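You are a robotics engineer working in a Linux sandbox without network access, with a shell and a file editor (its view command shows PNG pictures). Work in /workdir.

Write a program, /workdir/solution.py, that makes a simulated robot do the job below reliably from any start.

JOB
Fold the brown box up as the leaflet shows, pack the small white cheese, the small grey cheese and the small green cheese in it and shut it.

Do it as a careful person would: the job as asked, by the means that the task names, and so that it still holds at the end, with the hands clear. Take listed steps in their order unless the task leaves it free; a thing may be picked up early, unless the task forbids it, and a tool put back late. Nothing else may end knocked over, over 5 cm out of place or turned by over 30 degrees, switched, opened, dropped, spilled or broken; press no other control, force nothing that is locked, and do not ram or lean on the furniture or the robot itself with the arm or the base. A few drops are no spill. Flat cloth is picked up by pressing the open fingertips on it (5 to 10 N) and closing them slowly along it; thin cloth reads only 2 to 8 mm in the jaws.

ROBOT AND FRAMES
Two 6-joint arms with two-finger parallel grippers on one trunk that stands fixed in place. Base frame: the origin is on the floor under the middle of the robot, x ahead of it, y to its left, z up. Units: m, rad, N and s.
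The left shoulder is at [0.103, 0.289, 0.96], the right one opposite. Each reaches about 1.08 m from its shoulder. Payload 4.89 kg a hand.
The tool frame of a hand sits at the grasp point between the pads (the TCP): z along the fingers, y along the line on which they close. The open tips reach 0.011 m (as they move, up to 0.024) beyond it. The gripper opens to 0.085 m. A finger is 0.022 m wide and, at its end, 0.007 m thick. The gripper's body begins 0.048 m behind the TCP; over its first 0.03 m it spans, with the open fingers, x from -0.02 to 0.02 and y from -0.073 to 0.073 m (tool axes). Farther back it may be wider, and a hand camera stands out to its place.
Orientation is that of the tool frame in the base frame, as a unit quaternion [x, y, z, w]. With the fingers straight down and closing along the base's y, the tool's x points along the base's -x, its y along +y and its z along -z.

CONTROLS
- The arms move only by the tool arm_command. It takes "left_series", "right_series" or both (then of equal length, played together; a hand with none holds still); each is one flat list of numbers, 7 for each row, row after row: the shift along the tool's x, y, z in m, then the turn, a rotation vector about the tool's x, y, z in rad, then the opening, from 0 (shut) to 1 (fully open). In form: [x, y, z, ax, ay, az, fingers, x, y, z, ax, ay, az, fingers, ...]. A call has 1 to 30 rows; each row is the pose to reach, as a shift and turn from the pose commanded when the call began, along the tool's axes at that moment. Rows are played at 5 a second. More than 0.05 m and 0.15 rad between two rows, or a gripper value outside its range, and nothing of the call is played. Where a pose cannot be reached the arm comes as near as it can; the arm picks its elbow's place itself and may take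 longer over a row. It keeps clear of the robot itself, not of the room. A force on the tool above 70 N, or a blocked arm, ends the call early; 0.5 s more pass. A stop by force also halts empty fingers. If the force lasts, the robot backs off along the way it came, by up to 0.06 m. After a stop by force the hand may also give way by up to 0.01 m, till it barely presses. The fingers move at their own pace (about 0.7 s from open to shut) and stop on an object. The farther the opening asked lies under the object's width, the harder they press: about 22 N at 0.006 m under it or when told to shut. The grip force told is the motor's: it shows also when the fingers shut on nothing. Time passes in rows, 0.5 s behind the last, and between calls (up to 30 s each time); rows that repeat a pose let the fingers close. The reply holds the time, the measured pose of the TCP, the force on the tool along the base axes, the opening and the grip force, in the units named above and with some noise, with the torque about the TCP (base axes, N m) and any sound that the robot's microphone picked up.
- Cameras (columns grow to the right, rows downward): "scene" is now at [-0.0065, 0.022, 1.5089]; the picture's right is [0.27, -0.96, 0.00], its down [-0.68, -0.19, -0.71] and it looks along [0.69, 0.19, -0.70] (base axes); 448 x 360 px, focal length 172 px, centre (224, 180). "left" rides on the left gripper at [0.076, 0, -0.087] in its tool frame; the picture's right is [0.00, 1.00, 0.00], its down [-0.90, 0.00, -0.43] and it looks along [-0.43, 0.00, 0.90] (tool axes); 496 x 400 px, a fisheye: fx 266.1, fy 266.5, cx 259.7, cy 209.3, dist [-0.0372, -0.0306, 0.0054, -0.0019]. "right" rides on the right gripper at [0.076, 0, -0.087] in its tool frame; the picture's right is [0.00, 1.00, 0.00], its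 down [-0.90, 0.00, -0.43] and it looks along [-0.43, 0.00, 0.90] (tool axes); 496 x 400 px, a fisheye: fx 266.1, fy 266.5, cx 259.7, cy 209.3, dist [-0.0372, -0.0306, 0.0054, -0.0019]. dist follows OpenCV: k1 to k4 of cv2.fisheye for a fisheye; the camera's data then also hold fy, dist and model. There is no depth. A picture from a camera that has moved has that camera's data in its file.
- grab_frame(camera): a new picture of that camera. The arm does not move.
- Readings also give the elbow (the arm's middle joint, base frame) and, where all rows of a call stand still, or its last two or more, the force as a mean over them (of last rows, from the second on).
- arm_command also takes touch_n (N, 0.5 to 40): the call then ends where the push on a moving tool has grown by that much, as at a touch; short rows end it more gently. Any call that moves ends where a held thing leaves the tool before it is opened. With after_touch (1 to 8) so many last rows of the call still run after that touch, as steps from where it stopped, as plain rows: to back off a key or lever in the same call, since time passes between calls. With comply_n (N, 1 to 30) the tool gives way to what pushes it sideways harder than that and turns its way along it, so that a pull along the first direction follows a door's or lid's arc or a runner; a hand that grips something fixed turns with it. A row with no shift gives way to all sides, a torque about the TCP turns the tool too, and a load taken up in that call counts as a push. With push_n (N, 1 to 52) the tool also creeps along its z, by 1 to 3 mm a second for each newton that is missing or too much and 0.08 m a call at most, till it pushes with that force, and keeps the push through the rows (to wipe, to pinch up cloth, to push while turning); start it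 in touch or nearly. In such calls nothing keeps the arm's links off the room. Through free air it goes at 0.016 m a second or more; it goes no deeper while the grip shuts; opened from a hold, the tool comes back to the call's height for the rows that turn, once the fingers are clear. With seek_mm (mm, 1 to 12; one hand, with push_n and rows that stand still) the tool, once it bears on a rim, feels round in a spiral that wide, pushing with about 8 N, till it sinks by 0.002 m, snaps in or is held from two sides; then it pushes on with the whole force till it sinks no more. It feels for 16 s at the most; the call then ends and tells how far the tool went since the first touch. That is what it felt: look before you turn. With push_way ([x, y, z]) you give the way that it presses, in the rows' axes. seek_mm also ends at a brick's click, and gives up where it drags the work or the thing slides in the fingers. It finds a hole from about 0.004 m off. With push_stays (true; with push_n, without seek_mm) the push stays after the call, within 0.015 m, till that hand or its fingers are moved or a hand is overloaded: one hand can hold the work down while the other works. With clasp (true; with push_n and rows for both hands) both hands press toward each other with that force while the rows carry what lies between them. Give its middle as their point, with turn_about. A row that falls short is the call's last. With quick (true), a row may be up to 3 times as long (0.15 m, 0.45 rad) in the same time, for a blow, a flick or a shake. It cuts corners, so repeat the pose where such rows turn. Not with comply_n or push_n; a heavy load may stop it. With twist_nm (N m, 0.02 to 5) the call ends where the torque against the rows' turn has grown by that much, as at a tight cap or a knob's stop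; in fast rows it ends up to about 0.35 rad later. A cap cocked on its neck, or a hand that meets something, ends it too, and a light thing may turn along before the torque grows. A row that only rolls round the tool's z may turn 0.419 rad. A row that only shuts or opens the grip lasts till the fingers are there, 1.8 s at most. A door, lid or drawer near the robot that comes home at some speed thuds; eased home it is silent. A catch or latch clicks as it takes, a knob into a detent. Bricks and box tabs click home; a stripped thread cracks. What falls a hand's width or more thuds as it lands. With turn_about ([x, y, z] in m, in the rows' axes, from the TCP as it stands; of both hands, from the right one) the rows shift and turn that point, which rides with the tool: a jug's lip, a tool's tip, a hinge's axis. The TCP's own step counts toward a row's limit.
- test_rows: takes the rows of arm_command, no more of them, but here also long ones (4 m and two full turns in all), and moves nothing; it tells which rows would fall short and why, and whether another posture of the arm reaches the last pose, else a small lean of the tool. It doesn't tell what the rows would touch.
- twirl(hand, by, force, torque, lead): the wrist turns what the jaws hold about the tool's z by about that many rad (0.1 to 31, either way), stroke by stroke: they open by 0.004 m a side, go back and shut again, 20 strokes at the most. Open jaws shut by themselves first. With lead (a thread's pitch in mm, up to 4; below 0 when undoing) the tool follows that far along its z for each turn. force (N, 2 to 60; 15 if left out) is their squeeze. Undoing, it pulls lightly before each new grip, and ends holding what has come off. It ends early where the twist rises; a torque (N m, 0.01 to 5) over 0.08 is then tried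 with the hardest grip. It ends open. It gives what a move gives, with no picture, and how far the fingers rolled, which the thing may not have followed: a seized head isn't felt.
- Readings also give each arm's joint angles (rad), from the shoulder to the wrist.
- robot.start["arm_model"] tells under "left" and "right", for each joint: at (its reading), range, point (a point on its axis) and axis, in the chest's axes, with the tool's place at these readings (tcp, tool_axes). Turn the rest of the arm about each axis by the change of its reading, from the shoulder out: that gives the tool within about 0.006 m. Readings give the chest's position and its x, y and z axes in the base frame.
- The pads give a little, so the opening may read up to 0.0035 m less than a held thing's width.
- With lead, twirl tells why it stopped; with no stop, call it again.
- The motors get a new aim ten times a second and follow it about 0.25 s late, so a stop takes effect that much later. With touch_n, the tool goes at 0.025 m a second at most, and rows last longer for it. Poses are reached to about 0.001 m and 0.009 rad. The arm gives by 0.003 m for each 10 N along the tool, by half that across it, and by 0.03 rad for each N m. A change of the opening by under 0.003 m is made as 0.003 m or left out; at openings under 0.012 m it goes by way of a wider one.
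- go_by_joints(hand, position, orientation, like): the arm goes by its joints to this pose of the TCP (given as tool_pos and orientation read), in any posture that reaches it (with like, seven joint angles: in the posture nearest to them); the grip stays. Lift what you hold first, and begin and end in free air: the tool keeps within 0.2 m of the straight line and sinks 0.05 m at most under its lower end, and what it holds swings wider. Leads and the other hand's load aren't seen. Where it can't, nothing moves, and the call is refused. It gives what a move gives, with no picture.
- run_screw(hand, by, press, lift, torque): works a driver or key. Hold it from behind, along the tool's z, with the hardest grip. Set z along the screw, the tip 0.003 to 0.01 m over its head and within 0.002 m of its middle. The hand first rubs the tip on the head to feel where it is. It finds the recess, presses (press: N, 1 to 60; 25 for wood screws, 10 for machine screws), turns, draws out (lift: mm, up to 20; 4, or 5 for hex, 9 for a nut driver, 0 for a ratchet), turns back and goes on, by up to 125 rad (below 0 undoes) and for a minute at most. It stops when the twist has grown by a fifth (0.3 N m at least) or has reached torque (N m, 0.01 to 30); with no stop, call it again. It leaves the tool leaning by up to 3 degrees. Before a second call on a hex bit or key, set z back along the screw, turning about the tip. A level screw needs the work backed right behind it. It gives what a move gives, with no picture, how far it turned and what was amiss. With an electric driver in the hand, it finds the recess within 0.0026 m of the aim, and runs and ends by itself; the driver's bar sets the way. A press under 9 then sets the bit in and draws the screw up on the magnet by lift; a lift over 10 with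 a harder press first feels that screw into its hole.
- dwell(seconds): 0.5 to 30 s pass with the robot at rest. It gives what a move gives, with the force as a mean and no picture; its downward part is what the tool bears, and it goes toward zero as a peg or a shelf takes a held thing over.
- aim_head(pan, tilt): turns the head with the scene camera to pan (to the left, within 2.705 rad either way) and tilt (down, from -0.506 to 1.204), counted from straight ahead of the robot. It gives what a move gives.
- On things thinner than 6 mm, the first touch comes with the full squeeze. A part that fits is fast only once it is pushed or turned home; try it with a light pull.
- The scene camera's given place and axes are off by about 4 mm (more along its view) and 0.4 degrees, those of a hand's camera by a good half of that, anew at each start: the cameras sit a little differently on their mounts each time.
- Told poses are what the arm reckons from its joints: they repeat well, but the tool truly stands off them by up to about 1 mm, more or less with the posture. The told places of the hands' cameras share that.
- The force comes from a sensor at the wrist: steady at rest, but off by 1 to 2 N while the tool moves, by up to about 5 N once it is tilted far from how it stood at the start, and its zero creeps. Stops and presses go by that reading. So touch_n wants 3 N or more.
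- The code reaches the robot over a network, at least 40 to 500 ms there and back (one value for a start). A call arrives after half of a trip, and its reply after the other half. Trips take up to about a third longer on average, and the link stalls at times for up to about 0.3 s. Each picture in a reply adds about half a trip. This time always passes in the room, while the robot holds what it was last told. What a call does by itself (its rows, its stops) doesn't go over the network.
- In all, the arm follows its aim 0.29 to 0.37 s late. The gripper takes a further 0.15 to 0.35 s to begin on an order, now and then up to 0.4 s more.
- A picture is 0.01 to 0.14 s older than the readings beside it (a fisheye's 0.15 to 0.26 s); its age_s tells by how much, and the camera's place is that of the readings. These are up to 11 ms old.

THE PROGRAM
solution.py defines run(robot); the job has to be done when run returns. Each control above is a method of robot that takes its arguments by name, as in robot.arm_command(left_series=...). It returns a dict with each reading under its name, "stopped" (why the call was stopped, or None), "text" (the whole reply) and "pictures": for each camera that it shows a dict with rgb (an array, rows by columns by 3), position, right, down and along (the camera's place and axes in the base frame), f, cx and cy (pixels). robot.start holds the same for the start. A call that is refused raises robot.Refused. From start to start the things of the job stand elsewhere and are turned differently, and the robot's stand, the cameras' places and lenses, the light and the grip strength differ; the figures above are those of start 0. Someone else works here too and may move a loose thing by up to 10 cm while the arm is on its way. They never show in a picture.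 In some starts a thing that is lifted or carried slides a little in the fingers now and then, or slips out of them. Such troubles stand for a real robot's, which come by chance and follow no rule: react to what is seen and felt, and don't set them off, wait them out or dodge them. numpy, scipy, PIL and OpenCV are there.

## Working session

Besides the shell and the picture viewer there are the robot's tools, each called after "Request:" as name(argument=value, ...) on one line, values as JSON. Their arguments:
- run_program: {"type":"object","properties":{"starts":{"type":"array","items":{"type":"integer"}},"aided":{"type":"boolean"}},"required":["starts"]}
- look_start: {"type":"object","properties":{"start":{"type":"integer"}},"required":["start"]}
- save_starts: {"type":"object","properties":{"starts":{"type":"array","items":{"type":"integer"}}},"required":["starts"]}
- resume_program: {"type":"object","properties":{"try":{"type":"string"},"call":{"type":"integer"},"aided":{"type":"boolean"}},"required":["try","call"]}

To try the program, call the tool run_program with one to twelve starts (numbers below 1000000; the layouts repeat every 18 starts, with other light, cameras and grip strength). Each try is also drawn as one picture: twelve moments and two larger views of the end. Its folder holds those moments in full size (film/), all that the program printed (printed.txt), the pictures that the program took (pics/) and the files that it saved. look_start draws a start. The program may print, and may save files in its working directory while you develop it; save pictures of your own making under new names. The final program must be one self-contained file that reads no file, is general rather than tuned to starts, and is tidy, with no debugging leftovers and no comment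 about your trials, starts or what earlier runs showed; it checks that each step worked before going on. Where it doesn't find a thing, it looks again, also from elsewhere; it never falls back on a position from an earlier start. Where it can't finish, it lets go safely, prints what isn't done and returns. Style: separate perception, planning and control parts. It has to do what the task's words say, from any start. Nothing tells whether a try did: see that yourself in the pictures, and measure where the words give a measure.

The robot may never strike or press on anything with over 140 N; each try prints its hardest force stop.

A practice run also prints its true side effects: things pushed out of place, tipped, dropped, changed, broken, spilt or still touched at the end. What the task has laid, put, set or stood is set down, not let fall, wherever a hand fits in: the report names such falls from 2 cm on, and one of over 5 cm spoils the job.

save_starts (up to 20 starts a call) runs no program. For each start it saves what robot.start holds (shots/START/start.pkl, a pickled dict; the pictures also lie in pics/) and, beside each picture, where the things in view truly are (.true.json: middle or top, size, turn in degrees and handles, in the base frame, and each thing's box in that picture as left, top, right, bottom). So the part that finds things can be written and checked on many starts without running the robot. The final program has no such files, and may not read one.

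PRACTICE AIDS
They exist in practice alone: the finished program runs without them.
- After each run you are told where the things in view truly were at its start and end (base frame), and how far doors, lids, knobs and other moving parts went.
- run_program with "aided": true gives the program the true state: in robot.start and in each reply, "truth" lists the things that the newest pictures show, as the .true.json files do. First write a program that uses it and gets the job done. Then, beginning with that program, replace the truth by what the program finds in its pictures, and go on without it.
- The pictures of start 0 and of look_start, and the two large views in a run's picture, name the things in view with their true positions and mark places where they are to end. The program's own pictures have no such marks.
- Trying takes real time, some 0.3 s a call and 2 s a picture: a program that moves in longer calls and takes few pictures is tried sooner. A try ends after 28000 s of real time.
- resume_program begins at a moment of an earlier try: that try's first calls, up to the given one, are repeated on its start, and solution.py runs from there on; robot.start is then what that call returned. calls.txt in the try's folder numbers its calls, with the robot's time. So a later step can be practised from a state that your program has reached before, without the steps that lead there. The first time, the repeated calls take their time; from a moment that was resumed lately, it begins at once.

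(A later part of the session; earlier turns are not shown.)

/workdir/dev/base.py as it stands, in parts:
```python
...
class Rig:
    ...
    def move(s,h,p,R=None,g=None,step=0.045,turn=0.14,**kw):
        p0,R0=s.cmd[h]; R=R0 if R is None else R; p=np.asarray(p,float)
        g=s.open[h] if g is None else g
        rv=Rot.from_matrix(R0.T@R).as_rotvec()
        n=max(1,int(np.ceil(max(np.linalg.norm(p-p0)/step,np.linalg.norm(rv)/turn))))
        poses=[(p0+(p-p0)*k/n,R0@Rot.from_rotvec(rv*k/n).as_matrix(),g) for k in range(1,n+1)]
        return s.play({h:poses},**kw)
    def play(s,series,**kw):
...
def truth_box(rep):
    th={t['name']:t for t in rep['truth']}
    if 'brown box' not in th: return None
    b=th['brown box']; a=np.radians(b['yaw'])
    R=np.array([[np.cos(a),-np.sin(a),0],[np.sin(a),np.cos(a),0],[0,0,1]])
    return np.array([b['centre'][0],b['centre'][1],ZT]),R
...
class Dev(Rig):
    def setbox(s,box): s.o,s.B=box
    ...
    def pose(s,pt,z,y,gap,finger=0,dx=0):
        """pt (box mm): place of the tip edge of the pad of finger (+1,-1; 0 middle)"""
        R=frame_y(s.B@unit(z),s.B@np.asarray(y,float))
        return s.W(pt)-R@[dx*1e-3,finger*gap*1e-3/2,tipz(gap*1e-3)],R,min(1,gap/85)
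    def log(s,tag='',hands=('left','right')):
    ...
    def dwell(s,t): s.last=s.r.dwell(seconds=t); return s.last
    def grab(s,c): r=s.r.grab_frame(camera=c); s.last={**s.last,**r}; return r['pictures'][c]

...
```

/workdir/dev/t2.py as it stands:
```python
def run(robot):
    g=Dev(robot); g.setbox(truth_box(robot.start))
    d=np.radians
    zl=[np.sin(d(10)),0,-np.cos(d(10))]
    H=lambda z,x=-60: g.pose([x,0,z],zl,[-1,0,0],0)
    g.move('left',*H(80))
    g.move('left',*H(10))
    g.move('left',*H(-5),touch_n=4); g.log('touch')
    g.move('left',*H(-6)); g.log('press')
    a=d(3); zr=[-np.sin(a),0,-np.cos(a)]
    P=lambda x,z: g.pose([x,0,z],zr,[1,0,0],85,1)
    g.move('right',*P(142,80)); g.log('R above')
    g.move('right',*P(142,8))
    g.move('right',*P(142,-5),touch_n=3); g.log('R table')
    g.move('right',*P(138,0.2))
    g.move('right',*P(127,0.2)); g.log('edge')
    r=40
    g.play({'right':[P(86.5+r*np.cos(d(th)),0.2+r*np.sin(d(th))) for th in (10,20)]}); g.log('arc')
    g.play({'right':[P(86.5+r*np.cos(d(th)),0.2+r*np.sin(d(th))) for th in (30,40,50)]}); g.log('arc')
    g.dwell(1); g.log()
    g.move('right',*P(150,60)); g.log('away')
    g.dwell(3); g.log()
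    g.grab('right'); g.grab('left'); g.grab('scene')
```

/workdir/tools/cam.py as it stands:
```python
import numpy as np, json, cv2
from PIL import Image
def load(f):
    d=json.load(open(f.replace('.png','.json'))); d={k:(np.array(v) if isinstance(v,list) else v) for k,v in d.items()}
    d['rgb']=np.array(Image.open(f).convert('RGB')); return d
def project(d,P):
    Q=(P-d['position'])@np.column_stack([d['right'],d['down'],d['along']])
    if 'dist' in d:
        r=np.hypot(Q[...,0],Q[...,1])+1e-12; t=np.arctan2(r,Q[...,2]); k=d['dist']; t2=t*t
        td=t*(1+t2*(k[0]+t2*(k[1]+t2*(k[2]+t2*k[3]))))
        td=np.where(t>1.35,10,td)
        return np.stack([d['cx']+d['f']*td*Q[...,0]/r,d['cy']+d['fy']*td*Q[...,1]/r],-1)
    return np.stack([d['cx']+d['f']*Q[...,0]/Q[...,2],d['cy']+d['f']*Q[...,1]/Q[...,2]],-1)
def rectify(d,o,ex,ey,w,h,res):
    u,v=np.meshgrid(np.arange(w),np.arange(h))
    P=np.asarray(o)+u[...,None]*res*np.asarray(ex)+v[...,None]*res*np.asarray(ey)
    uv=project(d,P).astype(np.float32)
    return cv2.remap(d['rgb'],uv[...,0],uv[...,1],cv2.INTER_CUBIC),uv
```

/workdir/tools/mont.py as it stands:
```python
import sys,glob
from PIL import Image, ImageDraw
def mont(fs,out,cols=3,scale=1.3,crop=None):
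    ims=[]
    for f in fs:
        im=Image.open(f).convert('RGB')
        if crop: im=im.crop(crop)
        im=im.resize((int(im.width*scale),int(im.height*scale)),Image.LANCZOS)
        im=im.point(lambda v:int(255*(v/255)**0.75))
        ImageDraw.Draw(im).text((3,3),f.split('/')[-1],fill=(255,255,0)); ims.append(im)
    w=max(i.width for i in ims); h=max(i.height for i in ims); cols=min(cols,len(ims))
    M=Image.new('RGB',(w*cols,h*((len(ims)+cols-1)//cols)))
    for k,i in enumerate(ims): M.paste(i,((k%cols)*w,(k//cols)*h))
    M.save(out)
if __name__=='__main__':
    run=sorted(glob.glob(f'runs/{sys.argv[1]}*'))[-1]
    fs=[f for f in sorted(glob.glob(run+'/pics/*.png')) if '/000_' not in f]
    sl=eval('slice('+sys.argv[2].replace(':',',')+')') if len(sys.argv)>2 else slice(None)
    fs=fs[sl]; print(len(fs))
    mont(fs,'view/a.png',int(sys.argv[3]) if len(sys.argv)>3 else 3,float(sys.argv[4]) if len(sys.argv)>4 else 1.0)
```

View /workdir/view/a.png

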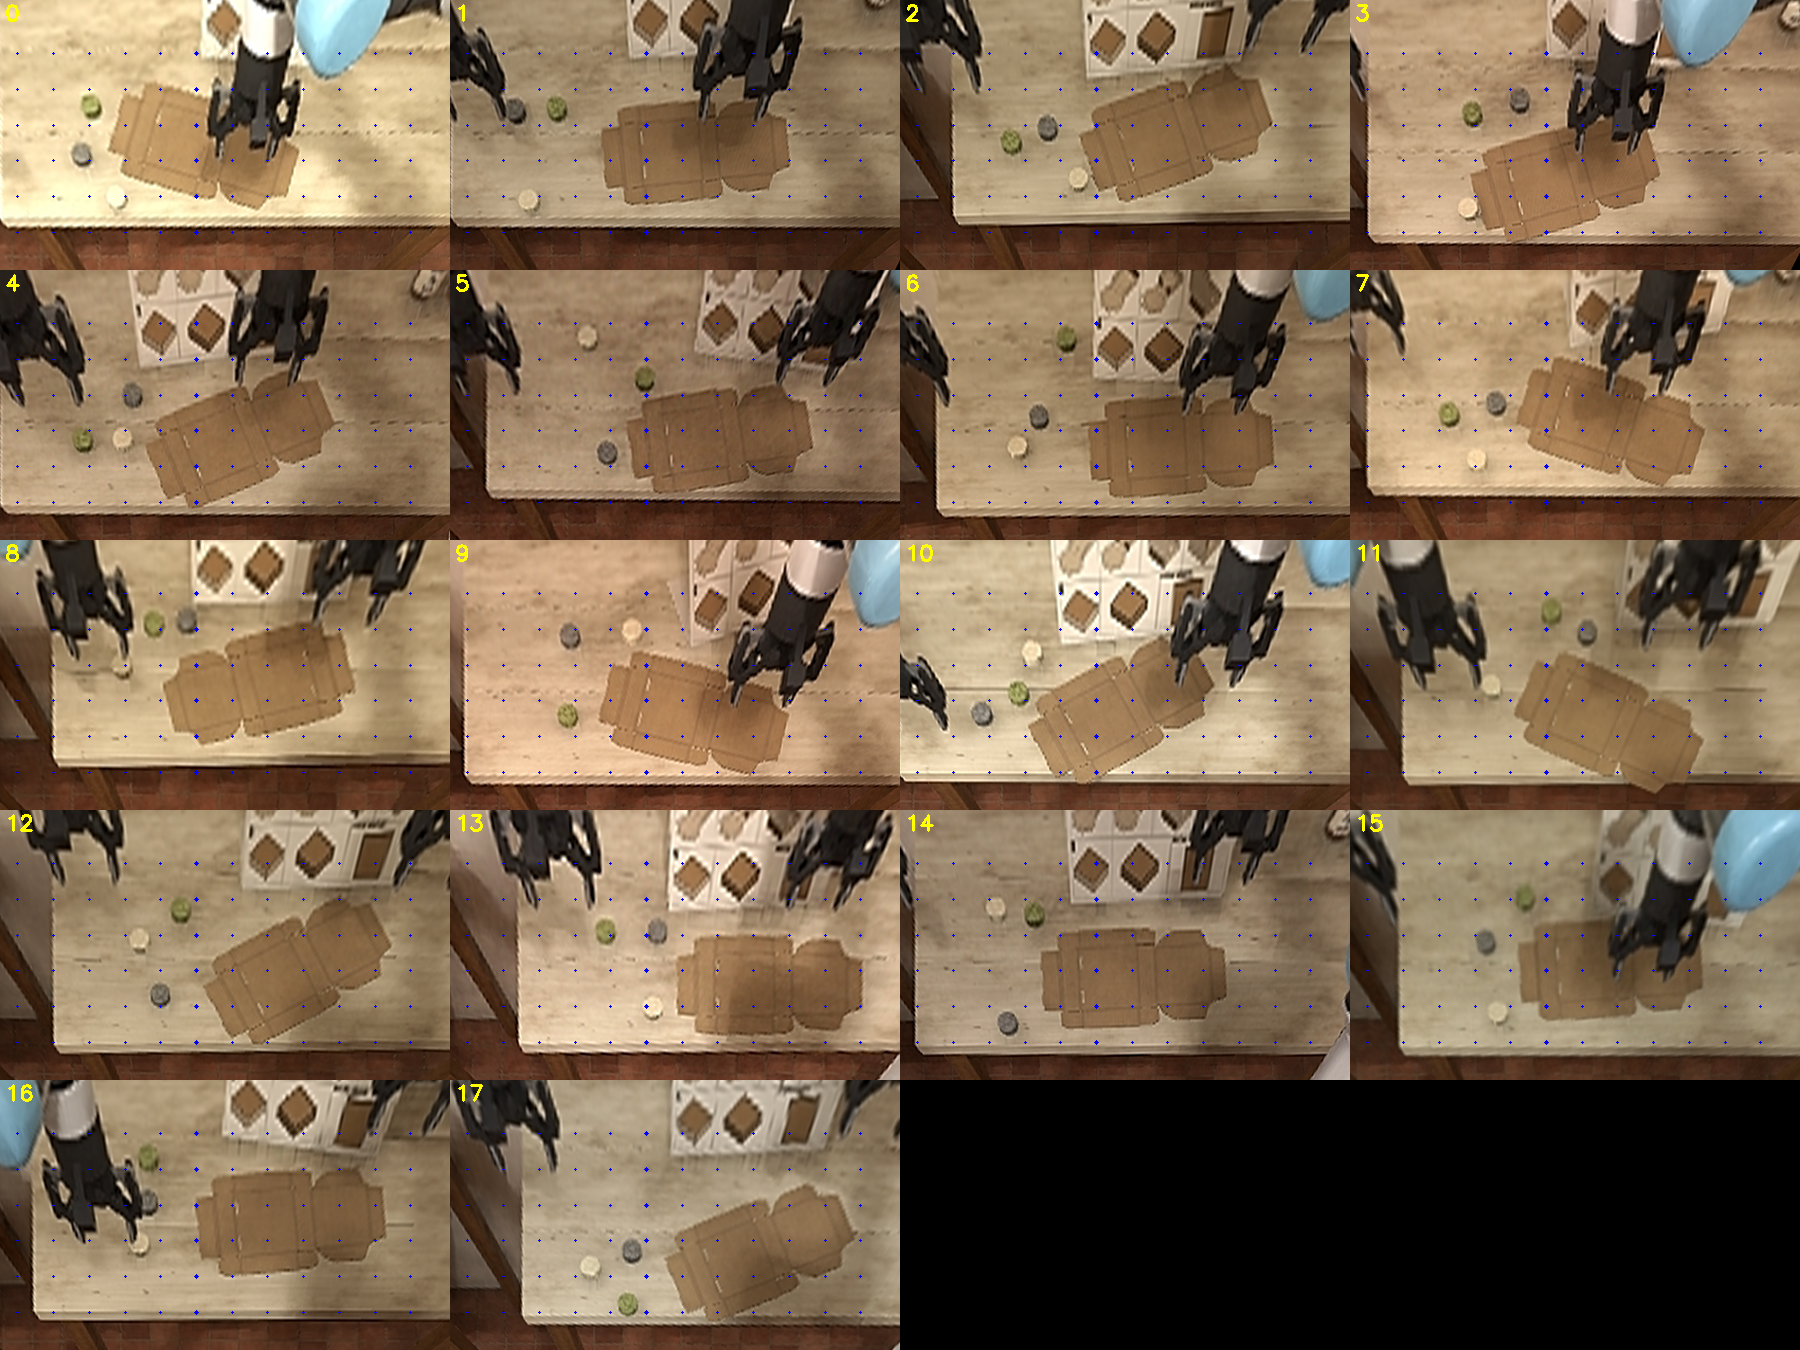

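```bash
cd /workdir; python3 - <<'E'
s=open('dev/t2.py').read()
s=s.replace("zl=[np.sin(d(10)),0,-np.cos(d(10))]","zl=[0,np.sin(d(8)),-np.cos(d(8))]")
s=s.replace("H=lambda z,x=-60: g.pose([x,0,z],zl,[-1,0,0],0)","H=lambda z,x=-55: g.pose([x,-10,z],zl,[-1,0,0],0)")
open('dev/t2.py','w').write(s)
E
cat dev/base.py dev/t2.py > solution.py
```

```text
(no output)
```

Request:
run_program(starts=[14], aided=true)

```text
start 14: the program ran to its end; ended at 26 s after 17 calls; force stops 0; side effects: cheese box is still touched; picture: runs/008_start14/film.png
truly, at the start (base frame, m): brown box middle [0.775, -0.041, 0.741], turned -177.0 degrees; small white cheese middle [0.955, 0.268, 0.749], turned -139.0 degrees; brown box inside top [0.775, -0.043, 0.743], turned -177.0 degrees; small grey cheese middle [0.643, 0.237, 0.749], turned -159.0 degrees; small green cheese middle [0.941, 0.164, 0.749], turned 173.0 degrees; brown box right lid wing middle [0.684, -0.256, 0.741], turned to 0.0 degrees (shut 90.0, open 0.0); brown box lid middle [0.784, -0.248, 0.741], turned to 0.0 degrees (shut 90.0, open 0.0); brown box right back ear middle [0.669, -0.152, 0.741], turned to 0.0 degrees (shut 90.0, open 0.0); brown box back wall middle [0.78, -0.147, 0.741], turned to -0.0 degrees (shut 90.0, open 0.0); brown box lid flap middle [0.789, -0.344, 0.741], turned to 0.0 degrees (shut 90.0, open 0.0); brown box left lid wing middle [0.885, -0.247, 0.741], turned to 0.0 degrees (shut 90.0, open 0.0); brown box right side middle [0.664, -0.046, 0.741], turned to 0.0 degrees (shut 90.0, open 0.0); brown box left back ear middle [0.891, -0.142, 0.741], turned to 0.0 degrees (shut 90.0, open 0.0); brown box left side middle [0.886, -0.036, 0.741], turned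 to 0.0 degrees (shut 90.0, open 0.0); brown box right front ear middle [0.659, 0.061, 0.741], turned to -0.0 degrees (shut 90.0, open 0.0); brown box front wall middle [0.77, 0.065, 0.741], turned to -0.0 degrees (shut 90.0, open 0.0)
truly, at the end (base frame, m): brown box middle [0.791, -0.041, 0.741], turned -177.0 degrees; small white cheese middle [0.955, 0.268, 0.749], turned -139.0 degrees; brown box inside top [0.791, -0.042, 0.743], turned -177.0 degrees; small green cheese middle [0.941, 0.164, 0.749], turned 173.0 degrees; brown box right side middle [0.679, -0.045, 0.742], turned to 0.1 degrees (shut 90.0, open 0.0); brown box left side middle [0.902, -0.036, 0.742], turned to 0.9 degrees (shut 90.0, open 0.0); brown box front wall middle [0.786, 0.066, 0.742], turned to 0.2 degrees (shut 90.0, open 0.0); brown box left front ear middle [0.897, 0.072, 0.742], turned to 0.0 degrees (shut 90.0, open 0.0); brown box right back ear middle [0.684, -0.151, 0.742], turned to 0.0 degrees (shut 90.0, open 0.0); brown box wall top middle [0.785, 0.093, 0.742], turned to -0.0 degrees (shut 90.0, open 0.0); brown box back wall middle [0.795, -0.147, 0.741], turned to 0.0 degrees (shut 90.0, open 0.0); brown box right front ear middle [0.675, 0.062, 0.742], turned to 0.0 degrees (shut 90.0, open 0.0); brown box left back ear middle [0.906, -0.141, 0.742], turned to 0.1 degrees (shut 90.0, open 0.0); brown box inner wall middle [0.783, 0.121, 0.742], turned to -0.0 degrees (shut 90.0, open 0.0); brown box right lid wing middle [0.699, -0.255, 0.742], turned to 0.0 degrees (shut 90.0, open 0.0); brown box lid middle [0.8, -0.248, 0.742], turned to -0.0 degrees (shut 90.0, open 0.0)
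truly, parts that move: brown box right lid wing turns from 90 (shut) to 0 (open) degrees: 0 at the start, 0 to 0 on the way, 0 at the end; brown box lid turns from 90 (shut) to 0 (open) degrees: 0 at the start, 0 to 0 on the way, -0 at the end; brown box right back ear turns from 90 (shut) to 0 (open) degrees: 0 at the start, -0.1 to 0 on the way, 0 at the end; brown box back wall turns from 90 (shut) to 0 (open) degrees: -0 at the start, -0.1 to 0.7 on the way, 0 at the end; brown box lid flap turns from 90 (shut) to 0 (open) degrees: 0 at the start, 0 to 0 on the way, 0 at the end; brown box left lid wing turns from 90 (shut) to 0 (open) degrees: 0 at the start, 0 to 0 on the way, 0 at the end; brown box right side turns from 90 (shut) to 0 (open) degrees: 0 at the start, -0.3 to 4.4 on the way, 0.1 at the end; brown box left back ear turns from 90 (shut) to 0 (open) degrees: 0 at the start, 0 to 0.1 on the way, 0.1 at the end
5.7 touch |L (-54.9 -9.5 4.5) e(0.0 0.0 0.0) F(0.2 0.4 1.7) g0.0 |R (75.0 194.2 245.5) e(0.0 0.0 0.0) F(0.2 0.4 0.0) g85.3 |  box=[0.775, -0.041, 0.741],-177.0,0 
    >> stopped in row 1 (left hand): the force on the tool changed by as much as was asked; the commanded pose now lies on the row's line
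6.8 press |L (-54.8 -9.5 4.0) e(0.2 0.4 10.0) F(4.7 0.3 18.7) g0.0 |R (75.5 194.4 245.8) e(0.5 0.2 0.3) F(0.2 0.3 0.1) g85.3 |  box=[0.775, -0.041, 0.741],-177.0,0 
10.0 R above |L (-54.9 -9.5 4.0) e(0.1 0.4 10.0) F(4.3 1.2 18.4) g0.0 |R (100.1 0.0 82.7) e(0.6 0.0 0.3) F(0.1 0.2 0.7) g85.3 |  box=[0.775, -0.041, 0.741],-177.0,0 
12.8 R table |L (-55.0 -9.6 4.4) e(0.0 0.4 10.4) F(0.8 0.1 3.9) g0.0 |R (99.7 0.3 2.4) e(0.0 0.0 0.0) F(0.7 -0.0 2.3) g85.3 |  box=[0.775, -0.041, 0.741],-177.0,0 
    >> stopped in row 1 (right hand): the force on the tool changed by as much as was asked; the commanded pose now lies on the row's lin
15.0 edge |L (-55.1 -9.7 4.4) e(-0.1 0.3 10.4) F(-0.5 0.0 3.8) g0.0 |R (85.2 -0.2 2.8) e(0.7 -0.2 0.2) F(2.5 0.5 0.2) g85.3 |  box=[0.782, -0.041, 0.741],-178.0,0 
16.3 arc |L (-56.0 -9.8 5.6) e(-1.0 0.2 11.6) F(-1.8 -0.0 4.8) g0.0 |R (82.8 0.2 15.3) e(1.2 0.2 -1.0) F(3.0 0.1 -1.2) g85.3 | Rs=4 Ls=2 bw=1 box=[0.784, -0.041, 0.745],-178.0,2 
17.8 arc |L (-56.3 -10.6 5.7) e(-1.6 -0.6 11.7) F(-6.9 0.8 4.5) g0.0 |R (72.5 -0.5 29.5) e(2.7 -0.5 -3.2) F(8.2 0.4 -3.3) g84.1 | Ls=1 box=[0.791, -0.04, 0.742],-177.0,0 
19.5  |L (-56.2 -10.6 5.7) e(-1.6 -0.7 11.7) F(-7.2 0.8 4.3) g0.0 |R (72.2 -0.5 29.6) e(2.4 -0.5 -3.1) F(7.4 0.1 -3.6) g84.1 | Ls=1 box=[0.791, -0.04, 0.742],-177.0,0 
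20.7 away |L (-55.2 -10.0 4.3) e(-0.2 0.0 10.3) F(-1.2 -1.0 3.3) g0.0 |R (107.6 0.0 61.8) e(0.1 0.0 -0.6) F(0.3 -0.0 0.0) g85.3 | Ls=1 box=[0.791, -0.041, 0.741],-177.0,0 
24.4  |L (-55.1 -9.9 4.3) e(-0.2 0.1 10.3) F(-0.6 -0.9 3.6) g0.0 |R (107.7 -0.2 61.8) e(0.2 -0.2 -0.6) F(0.1 0.1 -0.3) g85.3 | Ls=1 box=[0.791, -0.041, 0.741],-177.0,0
```

```bash
cd /workdir; cat > dev/t2.py <<'E'
def run(robot):
    g=Dev(robot); g.setbox(truth_box(robot.start))
    d=np.radians
    zl=[0,np.sin(d(5)),-np.cos(d(5))]
    H=lambda z,x=-75: g.pose([x,-20,z],zl,[-0.5,-0.85,0],0)
    g.move('left',*H(80))
    g.move('left',*H(10))
    g.move('left',*H(-5),touch_n=4); g.log('touch')
    g.play({'left':[(*g.cmd['left'],0)]*8},push_n=35,push_stays=True); g.log('push')
    a=d(3); zr=[-np.sin(a),0,-np.cos(a)]
    P=lambda x,z,a=3: g.pose([x,0,z],[-np.sin(d(a)),0,-np.cos(d(a))],[1,0,0],85,1)
    g.move('right',*P(142,80)); g.log('R above')
    g.move('right',*P(142,8))
    g.move('right',*P(142,-5),touch_n=3); g.log('R table')
    g.move('right',*P(138,0.2))
    g.move('right',*P(126,0.2)); g.log('edge')
    r=39
    g.play({'right':[P(86.5+r*np.cos(d(th)),0.2+r*np.sin(d(th)),3+th/4) for th in (10,20)]}); g.log('arc')
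    g.play({'right':[P(86.5+r*np.cos(d(th)),0.2+r*np.sin(d(th)),3+th/4) for th in (30,40,50)]}); g.log('arc')
    g.dwell(1); g.log()
    g.move('right',*P(150,60)); g.log('away')
    g.dwell(3); g.log()
    g.grab('right'); g.grab('left'); g.grab('scene')
E
cat dev/base.py dev/t2.py > solution.py
```

```text
(no output)
```

Request:
run_program(starts=[14], aided=true)

```text
start 14: the program ran to its end; ended at 28 s after 17 calls; force stops 0; side effects: cheese box is still touched; picture: runs/009_start14/film.png
truly, at the start (base frame, m): brown box middle [0.775, -0.041, 0.741], turned -177.0 degrees; small white cheese middle [0.955, 0.268, 0.749], turned -139.0 degrees; brown box inside top [0.775, -0.043, 0.743], turned -177.0 degrees; small grey cheese middle [0.643, 0.237, 0.749], turned -159.0 degrees; small green cheese middle [0.941, 0.164, 0.749], turned 173.0 degrees; brown box right lid wing middle [0.684, -0.256, 0.741], turned to 0.0 degrees (shut 90.0, open 0.0); brown box lid middle [0.784, -0.248, 0.741], turned to 0.0 degrees (shut 90.0, open 0.0); brown box right back ear middle [0.669, -0.152, 0.741], turned to 0.0 degrees (shut 90.0, open 0.0); brown box back wall middle [0.78, -0.147, 0.741], turned to -0.0 degrees (shut 90.0, open 0.0); brown box lid flap middle [0.789, -0.344, 0.741], turned to 0.0 degrees (shut 90.0, open 0.0); brown box left lid wing middle [0.885, -0.247, 0.741], turned to 0.0 degrees (shut 90.0, open 0.0); brown box right side middle [0.664, -0.046, 0.741], turned to 0.0 degrees (shut 90.0, open 0.0); brown box left back ear middle [0.891, -0.142, 0.741], turned to 0.0 degrees (shut 90.0, open 0.0); brown box left side middle [0.886, -0.036, 0.741], turned to 0.0 degrees (shut 90.0, open 0.0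); brown box right front ear middle [0.659, 0.061, 0.741], turned to -0.0 degrees (shut 90.0, open 0.0); brown box front wall middle [0.77, 0.065, 0.741], turned to -0.0 degrees (shut 90.0, open 0.0)
truly, at the end (base frame, m): brown box middle [0.78, -0.042, 0.741], turned -177.0 degrees; small white cheese middle [0.955, 0.268, 0.749], turned -139.0 degrees; brown box inside top [0.78, -0.044, 0.743], turned -177.0 degrees; small green cheese middle [0.941, 0.164, 0.749], turned 173.0 degrees; brown box left side middle [0.891, -0.037, 0.741], turned to 0.1 degrees (shut 90.0, open 0.0); brown box right side middle [0.67, -0.047, 0.749], turned to 17.9 degrees (shut 90.0, open 0.0); brown box left front ear middle [0.886, 0.07, 0.742], turned to 0.0 degrees (shut 90.0, open 0.0); brown box front wall middle [0.775, 0.064, 0.742], turned to 0.0 degrees (shut 90.0, open 0.0); brown box right back ear middle [0.675, -0.153, 0.749], turned to 0.0 degrees (shut 90.0, open 0.0); brown box right front ear middle [0.665, 0.06, 0.749], turned to 0.0 degrees (shut 90.0, open 0.0); brown box left back ear middle [0.895, -0.143, 0.742], turned to 0.1 degrees (shut 90.0, open 0.0); brown box wall top middle [0.774, 0.092, 0.742], turned to -0.0 degrees (shut 90.0, open 0.0); brown box back wall middle [0.784, -0.148, 0.741], turned to 0.1 degrees (shut 90.0, open 0.0); brown box inner wall middle [0.773, 0.119, 0.742], turned to -0.0 degrees (shut 90.0, open 0.0); brown box right lid wing middle [0.688, -0.257, 0.742], turned to -0.0 degrees (shut 90.0, open 0.0); brown box left lid wing middle [0.89, -0.248, 0.741], turned to 0.0 degrees (shut 90.0, open 0.0)
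truly, parts that move: brown box right lid wing turns from 90 (shut) to 0 (open) degrees: 0 at the start, 0 to 0 on the way, -0 at the end; brown box lid turns from 90 (shut) to 0 (open) degrees: 0 at the start, 0 to 0 on the way, 0 at the end; brown box right back ear turns from 90 (shut) to 0 (open) degrees: 0 at the start, 0 to 0 on the way, 0 at the end; brown box back wall turns from 90 (shut) to 0 (open) degrees: -0 at the start, -0 to 0.1 on the way, 0.1 at the end; brown box lid flap turns from 90 (shut) to 0 (open) degrees: 0 at the start, 0 to 0 on the way, 0 at the end; brown box left lid wing turns from 90 (shut) to 0 (open) degrees: 0 at the start, 0 to 0 on the way, 0 at the end; brown box right side turns from 90 (shut) to 0 (open) degrees: 0 at the start, 0 to 41.8 on the way, 17.9 at the end; brown box left back ear turns from 90 (shut) to 0 (open) degrees: 0 at the start, 0 to 0.1 on the way, 0.1 at the end
5.8 touch |L (-75.1 -19.7 3.4) e(0.0 0.0 0.0) F(-0.1 0.4 1.5) g0.0 |R (75.0 194.2 245.5) e(0.0 0.0 0.0) F(0.5 0.3 -0.1) g85.3 |  box=[0.775, -0.041, 0.741],-177.0,0 
    >> stopped in row 1 (left hand): the force on the tool changed by as much as was asked; the commanded pose now lies on the row's line
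8.2 push |L (-74.7 -19.7 2.6) e(0.3 0.2 -0.8) F(9.5 -8.3 34.7) g0.0 |R (75.9 194.2 246.3) e(1.0 -0.1 0.8) F(0.3 -0.2 0.1) g85.3 |  box=[0.775, -0.041, 0.741],-177.0,0 
12.4 R above |L (-75.0 -19.4 2.6) e(0.0 0.5 -0.8) F(8.6 -7.7 34.8) g0.0 |R (98.9 0.7 82.0) e(-0.7 0.7 -0.4) F(0.3 -0.2 0.6) g85.3 |  box=[0.775, -0.041, 0.741],-177.0,0 
15.2 R table |L (-75.2 -19.2 2.7) e(-0.2 0.6 -0.7) F(7.9 -7.1 34.3) g0.0 |R (98.8 0.2 2.3) e(0.0 0.0 0.0) F(0.0 0.0 1.9) g85.3 |  box=[0.775, -0.041, 0.741],-177.0,0 
    >> stopped in row 1 (right hand): the force on the tool changed by as much as was asked; the commanded pose now lies on the row's lin
17.4 edge |L (-77.6 -18.6 3.0) e(-2.3 1.2 -0.4) F(0.4 -3.7 31.6) g0.0 |R (89.3 0.1 2.1) e(5.7 0.1 -0.6) F(15.0 1.6 3.2) g85.6 |  box=[0.778, -0.042, 0.741],-177.0,0 
18.7 arc |L (-78.4 -18.6 2.7) e(-3.1 1.2 -0.7) F(-1.9 -4.0 33.2) g0.0 |R (86.6 0.5 17.9) e(5.4 0.5 -1.8) F(15.1 3.4 -0.5) g85.6 | Rs=14 box=[0.779, -0.042, 0.741],-177.0,0 
20.2 arc |L (-78.9 -18.6 2.7) e(-3.5 1.2 -0.7) F(-3.5 -3.7 32.4) g0.0 |R (76.4 0.5 43.5) e(5.5 0.5 1.9) F(15.4 5.0 7.3) g85.6 | Rs=42 box=[0.78, -0.042, 0.741],-177.0,0 
21.9  |L (-79.0 -18.6 2.7) e(-3.6 1.2 -0.7) F(-4.0 -3.4 32.4) g0.0 |R (76.0 0.4 43.7) e(5.2 0.4 2.1) F(14.8 4.4 7.4) g85.6 | Rs=42 box=[0.78, -0.042, 0.741],-177.0,0 
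23.2 away |L (-79.0 -18.5 2.7) e(-3.6 1.2 -0.7) F(-2.5 -3.5 33.2) g0.0 |R (107.9 0.0 62.1) e(0.4 0.0 -0.3) F(-0.4 -0.1 0.0) g85.3 | Rs=18 box=[0.78, -0.042, 0.741],-177.0,0 
26.9  |L (-79.0 -18.5 2.7) e(-3.6 1.2 -0.7) F(-2.7 -3.2 33.7) g0.0 |R (108.1 0.1 62.3) e(0.6 0.1 -0.1) F(-0.1 0.1 -0.2) g85.3 | Rs=18 box=[0.78, -0.042, 0.741],-177.0,0
```

```bash
cd /workdir; cat > dev/t3.py <<'E'
def run(robot):
    g=Dev(robot); g.grab('right'); g.setbox((np.array([0.780,-0.042,0.74]),Rot.from_euler('z',-177.3,degrees=True).as_matrix()))
    d=np.radians; R=('right',)
    P=lambda x,z,a=45: g.pose([x,0,z],[-np.sin(d(a)),0,-np.cos(d(a))],[1,0,0],85,1)
    g.move('right',*P(150,60)); g.move('right',*P(145,7)); g.move('right',*P(120,7)); g.log('under',R)
    A=lambda th,r=33,a=45:P(86.5+r*np.cos(d(th))+1.5*np.sin(d(th)),1.5+r*np.sin(d(th))-1.5*np.cos(d(th)),a)
    g.play({'right':[A(30),A(45)]}); g.log('45',R)
    cur=45
    for top in (60,90,105,120,135,150):
        g.play({'right':[A(t) for t in range(cur,top+1,15)]}); g.dwell(0.5); g.log(f'to {top}',R)
        cur=max(30,top-60)
        g.play({'right':[A(t) for t in range(top,cur-1,-15)]}); g.log('back',R)
    for k in range(3):
        g.dwell(5); g.log('wait',R)
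    g.grab('right')
E
cat dev/base.py dev/t3.py > solution.py; cat runs/009_start14/calls.txt | tail -6
```

```text
12 21.9 s dwell
13 23.2 s arm_command
14 26.9 s dwell
15 27.1 s grab_frame
16 27.4 s grab_frame
17 27.8 s grab_frame
```

Request:
resume_program(try="009_start14", call=14, aided=true)

```text
start 14: the program ran to its end; ended at 80 s after 27 calls; force stops 0; side effects: cheese box is still touched; cheese box right side is still touched; picture: runs/010_start14/film.png
truly, at the start (base frame, m): brown box middle [0.775, -0.041, 0.741], turned -177.0 degrees; small white cheese middle [0.955, 0.268, 0.749], turned -139.0 degrees; brown box inside top [0.775, -0.043, 0.743], turned -177.0 degrees; small grey cheese middle [0.643, 0.237, 0.749], turned -159.0 degrees; small green cheese middle [0.941, 0.164, 0.749], turned 173.0 degrees; brown box right lid wing middle [0.684, -0.256, 0.741], turned to 0.0 degrees (shut 90.0, open 0.0); brown box lid middle [0.784, -0.248, 0.741], turned to 0.0 degrees (shut 90.0, open 0.0); brown box right back ear middle [0.669, -0.152, 0.741], turned to 0.0 degrees (shut 90.0, open 0.0); brown box back wall middle [0.78, -0.147, 0.741], turned to -0.0 degrees (shut 90.0, open 0.0); brown box lid flap middle [0.789, -0.344, 0.741], turned to 0.0 degrees (shut 90.0, open 0.0); brown box left lid wing middle [0.885, -0.247, 0.741], turned to 0.0 degrees (shut 90.0, open 0.0); brown box right side middle [0.664, -0.046, 0.741], turned to 0.0 degrees (shut 90.0, open 0.0); brown box left back ear middle [0.891, -0.142, 0.741], turned to 0.0 degrees (shut 90.0, open 0.0); brown box left side middle [0.886, -0.036, 0.741], turned to 0.0 degrees (shut 90.0, open 0.0); brown box right front ear middle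 [0.659, 0.061, 0.741], turned to -0.0 degrees (shut 90.0, open 0.0); brown box front wall middle [0.77, 0.065, 0.741], turned to -0.0 degrees (shut 90.0, open 0.0)
truly, at the end (base frame, m): brown box middle [0.78, -0.043, 0.741], turned -177.0 degrees; small white cheese middle [0.955, 0.268, 0.749], turned -139.0 degrees; brown box inside top [0.78, -0.044, 0.743], turned -177.0 degrees; small grey cheese middle [0.643, 0.237, 0.749], turned -159.0 degrees; small green cheese middle [0.941, 0.164, 0.749], turned 173.0 degrees; brown box left side middle [0.891, -0.038, 0.742], turned to 0.4 degrees (shut 90.0, open 0.0); brown box right side middle [0.692, -0.047, 0.766], turned to 88.0 degrees (shut 90.0, open 0.0); brown box left front ear middle [0.886, 0.07, 0.742], turned to 0.0 degrees (shut 90.0, open 0.0); brown box front wall middle [0.775, 0.064, 0.742], turned to 0.1 degrees (shut 90.0, open 0.0); brown box right back ear middle [0.697, -0.152, 0.766], turned to -0.7 degrees (shut 90.0, open 0.0); brown box right front ear middle [0.687, 0.061, 0.766], turned to -0.5 degrees (shut 90.0, open 0.0); brown box left back ear middle [0.895, -0.143, 0.742], turned to 0.1 degrees (shut 90.0, open 0.0); brown box wall top middle [0.774, 0.091, 0.742], turned to -0.0 degrees (shut 90.0, open 0.0); brown box back wall middle [0.784, -0.149, 0.741], turned to 0.1 degrees (shut 90.0, open 0.0); brown box inner wall middle [0.772, 0.119, 0.742], turned to -0.0 degrees (shut 90.0, open 0.0); brown box right lid wing middle [0.688, -0.257, 0.742], turned to -0.0 degrees (shut 90.0, open 0.0)
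truly, parts that move: brown box right lid wing turns from 90 (shut) to 0 (open) degrees: 0 at the start, 0 to 0 on the way, -0 at the end; brown box lid turns from 90 (shut) to 0 (open) degrees: 0 at the start, -0.1 to 0 on the way, -0.1 at the end; brown box right back ear turns from 90 (shut) to 0 (open) degrees: 0 at the start, -11.5 to 0 on the way, -0.7 at the end; brown box back wall turns from 90 (shut) to 0 (open) degrees: -0 at the start, -0 to 0.2 on the way, 0.1 at the end; brown box lid flap turns from 90 (shut) to 0 (open) degrees: 0 at the start, 0 to 0 on the way, 0 at the end; brown box left lid wing turns from 90 (shut) to 0 (open) degrees: 0 at the start, 0 to 0 on the way, 0 at the end; brown box right side turns from 90 (shut) to 0 (open) degrees: 0 at the start, 0 to 140.2 on the way, 88 at the end; brown box left back ear turns from 90 (shut) to 0 (open) degrees: 0 at the start, 0 to 0.1 on the way, 0.1 at the end
31.7 under |R (90.8 0.1 36.3) e(0.8 0.1 -0.8) F(2.0 0.6 0.0) g85.3 | Rs=21 box=[0.78, -0.042, 0.741],-177.0,0 
33.0 45 |R (81.4 0.3 52.7) e(0.5 0.3 -1.2) F(2.9 0.5 -3.4) g85.3 | Rs=42 box=[0.78, -0.042, 0.742],-177.0,0 
35.5 to 60 |R (75.6 0.5 58.2) e(1.3 0.5 -1.3) F(4.7 1.0 -3.2) g85.3 | Rs=54 box=[0.78, -0.042, 0.742],-177.0,0 
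36.9 back |R (86.0 -0.0 47.4) e(0.1 -0.0 0.5) F(0.7 1.4 -0.5) g85.3 | Rs=35 box=[0.78, -0.042, 0.741],-177.0,0 
40.0 to 90 |R (59.1 0.1 64.6) e(1.0 0.0 0.0) F(4.9 -0.4 -0.4) g85.3 | Rs=86 box=[0.78, -0.042, 0.741],-177.0,0 
41.9 back |R (85.9 0.5 47.2) e(0.0 0.5 0.3) F(0.0 1.0 0.4) g85.3 | Rs=44 box=[0.78, -0.042, 0.741],-177.0,0 
45.2 to 105 |R (50.9 0.3 64.1) e(1.4 0.3 0.3) F(5.1 1.1 -0.6) g85.3 | Rs=100 box=[0.78, -0.042, 0.741],-177.0,0 
47.1 back |R (80.9 -0.2 54.2) e(-0.1 -0.2 0.3) F(0.1 0.9 0.2) g85.3 | Rs=52 box=[0.78, -0.042, 0.741],-177.0,0 
50.4 to 120 |R (42.4 0.3 61.4) e(1.0 0.3 0.5) F(4.7 1.9 2.0) g85.3 | Rs=116 box=[0.78, -0.042, 0.741],-177.0,0 
52.3 back |R (74.0 -0.3 59.3) e(-0.4 -0.3 -0.2) F(0.0 0.9 0.2) g85.3 | Rs=62 box=[0.78, -0.042, 0.741],-177.0,0 
55.6 to 135 |R (34.9 -0.0 57.2) e(0.6 -0.0 1.2) F(3.7 2.2 3.2) g85.3 | Rs=132 box=[0.78, -0.043, 0.741],-177.0,0 
57.5 back |R (66.8 0.1 62.9) e(0.2 0.1 -0.2) F(0.3 1.8 -0.1) g85.3 | Rs=73 box=[0.78, -0.043, 0.741],-177.0,0 
60.8 to 150 |R (33.0 -0.0 50.9) e(3.8 -0.0 1.2) F(9.9 2.7 6.3) g86.4 | Rs=140 Rfe=-12 Rbe=-12 box=[0.78, -0.043, 0.741],-177.0,0 
62.6 back |R (58.0 0.3 64.7) e(-0.1 0.3 0.0) F(1.1 1.1 0.2) g85.3 | Rs=88 Rbe=-1 box=[0.78, -0.043, 0.741],-177.0,0 
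68.3 wait |R (58.1 0.2 64.7) e(0.0 0.2 0.0) F(1.0 1.3 0.6) g85.3 | Rs=88 Rbe=-1 box=[0.78, -0.043, 0.741],-177.0,0 
74.1 wait |R (58.1 0.2 64.7) e(0.0 0.2 0.0) F(1.0 1.4 0.3) g85.3 | Rs=88 Rbe=-1 box=[0.78, -0.043, 0.741],-177.0,0 
79.8 wait |R (58.1 0.2 64.7) e(0.0 0.2 0.0) F(1.0 1.1 0.6) g85.3 | Rs=88 Rbe=-1 box=[0.78, -0.043, 0.741],-177.0,0
```

```bash
cd /workdir
cat > dev/t4.py <<'E'
def run(robot):
    g=Dev(robot); g.setbox(truth_box(robot.start))
    d=np.radians; R=('right',)
    P=lambda x,y,z,a=0: g.pose([x,y,z],[0,0,-1],[np.cos(d(a)),np.sin(d(a)),0],85)
    g.move('right',*P(0,30,80)); g.move('right',*P(0,30,10))
    g.move('right',*P(0,30,-5),touch_n=3); g.log('touch',R)
    g.move('right',*P(0,30,-1)); g.log('press',R)
    g.move('right',*P(20,30,-1),step=0.01); g.log('drag',R)
    g.move('right',*P(40,30,-1),step=0.01); g.log('drag',R)
    g.move('right',*P(40,30,-1,20),turn=0.07); g.log('turn20',R)
    g.move('right',*P(40,30,-1,0),turn=0.07); g.log('turn0',R)
    g.move('right',*P(40,30,1.5,0)); g.log('light',R)
    g.move('right',*P(40,30,1.5,20),turn=0.07); g.log('turn20',R)
    g.move('right',*P(40,30,1.5,0),turn=0.07); g.log('turn0',R)
    g.move('right',*P(0,30,1.5,0),step=0.01); g.log('drag',R)
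    g.move('right',*P(0,30,60,0)); g.setbox(truth_box(g.last))
    H=lambda z: g.pose([0,-60,z],[0,0,-1],[-1,0,0],0)
    g.move('right',*P(0,200,60,0))
    g.move('left',*H(80)); g.move('left',*H(10)); g.move('left',*H(-5),touch_n=4)
    g.play({'left':[(*g.cmd['left'],0)]*8},push_n=40,push_stays=True,push_way=[0.2,-0.25,1]); g.log('push')
    g.move('right',*P(0,200,10,0)); g.move('right',*P(0,200,-1,0)); g.log('press')
    for y in (210,220,230): g.move('right',*P(0,y,-1,0),step=0.005); g.log('slide')
E
cat dev/base.py dev/t4.py > solution.py
```

```text
(no output)
```

Request:
run_program(starts=[14], aided=true)

```text
start 14: the program ran to its end; ended at 40 s after 23 calls; force stops 0; side effects: cheese box is still touched; cheese box lid is still touched; picture: runs/011_start14/film.png
truly, at the start (base frame, m): brown box middle [0.775, -0.041, 0.741], turned -177.0 degrees; small white cheese middle [0.955, 0.268, 0.749], turned -139.0 degrees; brown box inside top [0.775, -0.043, 0.743], turned -177.0 degrees; small grey cheese middle [0.643, 0.237, 0.749], turned -159.0 degrees; small green cheese middle [0.941, 0.164, 0.749], turned 173.0 degrees; brown box right lid wing middle [0.684, -0.256, 0.741], turned to 0.0 degrees (shut 90.0, open 0.0); brown box lid middle [0.784, -0.248, 0.741], turned to 0.0 degrees (shut 90.0, open 0.0); brown box right back ear middle [0.669, -0.152, 0.741], turned to 0.0 degrees (shut 90.0, open 0.0); brown box back wall middle [0.78, -0.147, 0.741], turned to -0.0 degrees (shut 90.0, open 0.0); brown box lid flap middle [0.789, -0.344, 0.741], turned to 0.0 degrees (shut 90.0, open 0.0); brown box left lid wing middle [0.885, -0.247, 0.741], turned to 0.0 degrees (shut 90.0, open 0.0); brown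 box right side middle [0.664, -0.046, 0.741], turned to 0.0 degrees (shut 90.0, open 0.0); brown box left back ear middle [0.891, -0.142, 0.741], turned to 0.0 degrees (shut 90.0, open 0.0); brown box left side middle [0.886, -0.036, 0.741], turned to 0.0 degrees (shut 90.0, open 0.0); brown box right front ear middle [0.659, 0.061, 0.741], turned to -0.0 degrees (shut 90.0, open 0.0); brown box front wall middle [0.77, 0.065, 0.741], turned to -0.0 degrees (shut 90.0, open 0.0)
truly, at the end (base frame, m): brown box middle [0.765, -0.044, 0.741], turned -178.0 degrees; small white cheese middle [0.955, 0.268, 0.749], turned -139.0 degrees; brown box inside top [0.765, -0.046, 0.743], turned -178.0 degrees; small grey cheese middle [0.643, 0.237, 0.749], turned -159.0 degrees; small green cheese middle [0.941, 0.164, 0.749], turned 173.0 degrees; brown box lid middle [0.773, -0.251, 0.741], turned to -0.0 degrees (shut 90.0, open 0.0); brown box front wall middle [0.761, 0.062, 0.741], turned to 0.0 degrees (shut 90.0, open 0.0); brown box lid flap middle [0.777, -0.348, 0.741], turned to 0.0 degrees (shut 90.0, open 0.0); brown box wall top middle [0.76, 0.09, 0.742], turned to 0.0 degrees (shut 90.0, open 0.0); brown box left lid wing middle [0.874, -0.251, 0.741], turned to 0.0 degrees (shut 90.0, open 0.0); brown box right lid wing middle [0.672, -0.258, 0.741], turned to 0.0 degrees (shut 90.0, open 0.0); brown box inner wall middle [0.759, 0.117, 0.742], turned to -0.0 degrees (shut 90.0, open 0.0); brown box right front ear middle [0.65, 0.059, 0.742], turned to 0.0 degrees (shut 90.0, open 0.0); brown box back wall middle [0.769, -0.15, 0.741], turned to -0.0 degrees (shut 90.0, open 0.0); brown box left front ear middle [0.872, 0.067, 0.742], turned to 0.0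 degrees (shut 90.0, open 0.0); brown box right side middle [0.654, -0.049, 0.742], turned to 0.1 degrees (shut 90.0, open 0.0)
truly, parts that move: brown box right lid wing turns from 90 (shut) to 0 (open) degrees: 0 at the start, 0 to 0 on the way, 0 at the end; brown box lid turns from 90 (shut) to 0 (open) degrees: 0 at the start, 0 to 0 on the way, -0 at the end; brown box right back ear turns from 90 (shut) to 0 (open) degrees: 0 at the start, 0 to 0.1 on the way, 0.1 at the end; brown box back wall turns from 90 (shut) to 0 (open) degrees: -0 at the start, -0 to -0 on the way, -0 at the end; brown box lid flap turns from 90 (shut) to 0 (open) degrees: 0 at the start, 0 to 0 on the way, 0 at the end; brown box left lid wing turns from 90 (shut) to 0 (open) degrees: 0 at the start, 0 to 0 on the way, 0 at the end; brown box right side turns from 90 (shut) to 0 (open) degrees: 0 at the start, 0 to 0.1 on the way, 0.1 at the end; brown box left back ear turns from 90 (shut) to 0 (open) degrees: 0 at the start, 0 to 0.1 on the way, 0.1 at the end
5.9 touch |R (-0.2 30.0 3.2) e(0.0 0.0 0.0) F(1.7 0.4 2.2) g85.3 |  box=[0.775, -0.041, 0.741],-177.0,0 
    >> stopped in row 1 (right hand): the force on the tool changed by as much as was asked; the commanded pose now lies on the row's lin
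7.0 press |R (-0.3 29.9 3.1) e(-0.2 -0.0 3.8) F(1.9 0.8 8.5) g85.6 |  box=[0.775, -0.041, 0.741],-177.0,0 
8.5 drag |R (18.6 30.4 2.8) e(-1.3 0.5 3.3) F(-2.5 0.4 4.8) g86.1 |  box=[0.763, -0.042, 0.741],-177.0,0 
10.0 drag |R (38.7 29.8 2.9) e(-1.2 -0.2 3.3) F(-2.4 0.3 5.2) g86.4 |  box=[0.75, -0.042, 0.741],-177.0,0 
11.8 turn20 |R (39.2 30.2 3.0) e(-0.7 0.3 3.4) F(-0.5 -0.2 5.9) g86.4 |  box=[0.75, -0.042, 0.741],-177.0,0 
13.7 turn0 |R (38.9 29.5 3.0) e(-1.0 -0.4 3.5) F(-0.9 -1.4 7.3) g86.1 |  box=[0.75, -0.043, 0.741],-178.0,0 
14.8 light |R (39.7 30.2 3.2) e(-0.3 0.3 1.4) F(-0.6 -0.6 2.9) g85.6 |  box=[0.75, -0.043, 0.741],-178.0,0 
16.7 turn20 |R (40.5 29.9 3.2) e(0.5 -0.1 1.6) F(0.5 -1.2 4.2) g85.3 |  box=[0.75, -0.046, 0.741],-177.0,0 
18.6 turn0 |R (39.6 30.7 3.2) e(-0.4 0.8 1.6) F(-0.3 0.4 4.5) g85.3 |  box=[0.75, -0.045, 0.741],-177.0,0 
20.5 drag |R (0.6 30.7 3.4) e(0.6 0.7 1.6) F(2.3 -0.2 3.9) g85.6 |  box=[0.765, -0.044, 0.741],-178.0,0 
32.0 push |L (-0.3 -59.9 2.4) e(0.6 -0.3 -0.7) F(-5.6 5.9 39.4) g0.0 |R (0.4 200.6 60.6) e(0.4 0.6 0.5) F(0.1 -0.3 0.5) g85.3 |  box=[0.765, -0.044, 0.741],-178.0,0 
35.3 press |L (-0.1 -60.0 2.4) e(0.7 -0.4 -0.7) F(-4.8 6.1 37.8) g0.0 |R (-0.2 199.8 3.2) e(-0.2 -0.2 3.9) F(3.2 -0.0 10.5) g85.6 |  box=[0.765, -0.044, 0.741],-178.0,0 
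36.6 slide |L (-0.1 -60.0 2.4) e(0.7 -0.4 -0.7) F(-4.6 5.8 38.0) g0.0 |R (-0.9 207.5 3.2) e(-0.9 -2.4 3.9) F(0.4 -5.1 8.8) g85.6 |  box=[0.765, -0.044, 0.741],-178.0,0 
38.1 slide |L (-0.1 -60.0 2.4) e(0.7 -0.4 -0.7) F(-4.1 6.0 38.2) g0.0 |R (-0.7 217.8 3.1) e(-0.6 -2.1 3.6) F(-0.0 -5.8 9.0) g86.1 |  box=[0.765, -0.044, 0.741],-178.0,0 
39.6 slide |L (-0.1 -60.0 2.4) e(0.7 -0.4 -0.7) F(-4.3 6.1 38.1) g0.0 |R (-1.2 228.4 3.1) e(-1.1 -1.5 3.6) F(0.2 -5.2 8.8) g86.1 |  box=[0.765, -0.044, 0.741],-178.0,0
```

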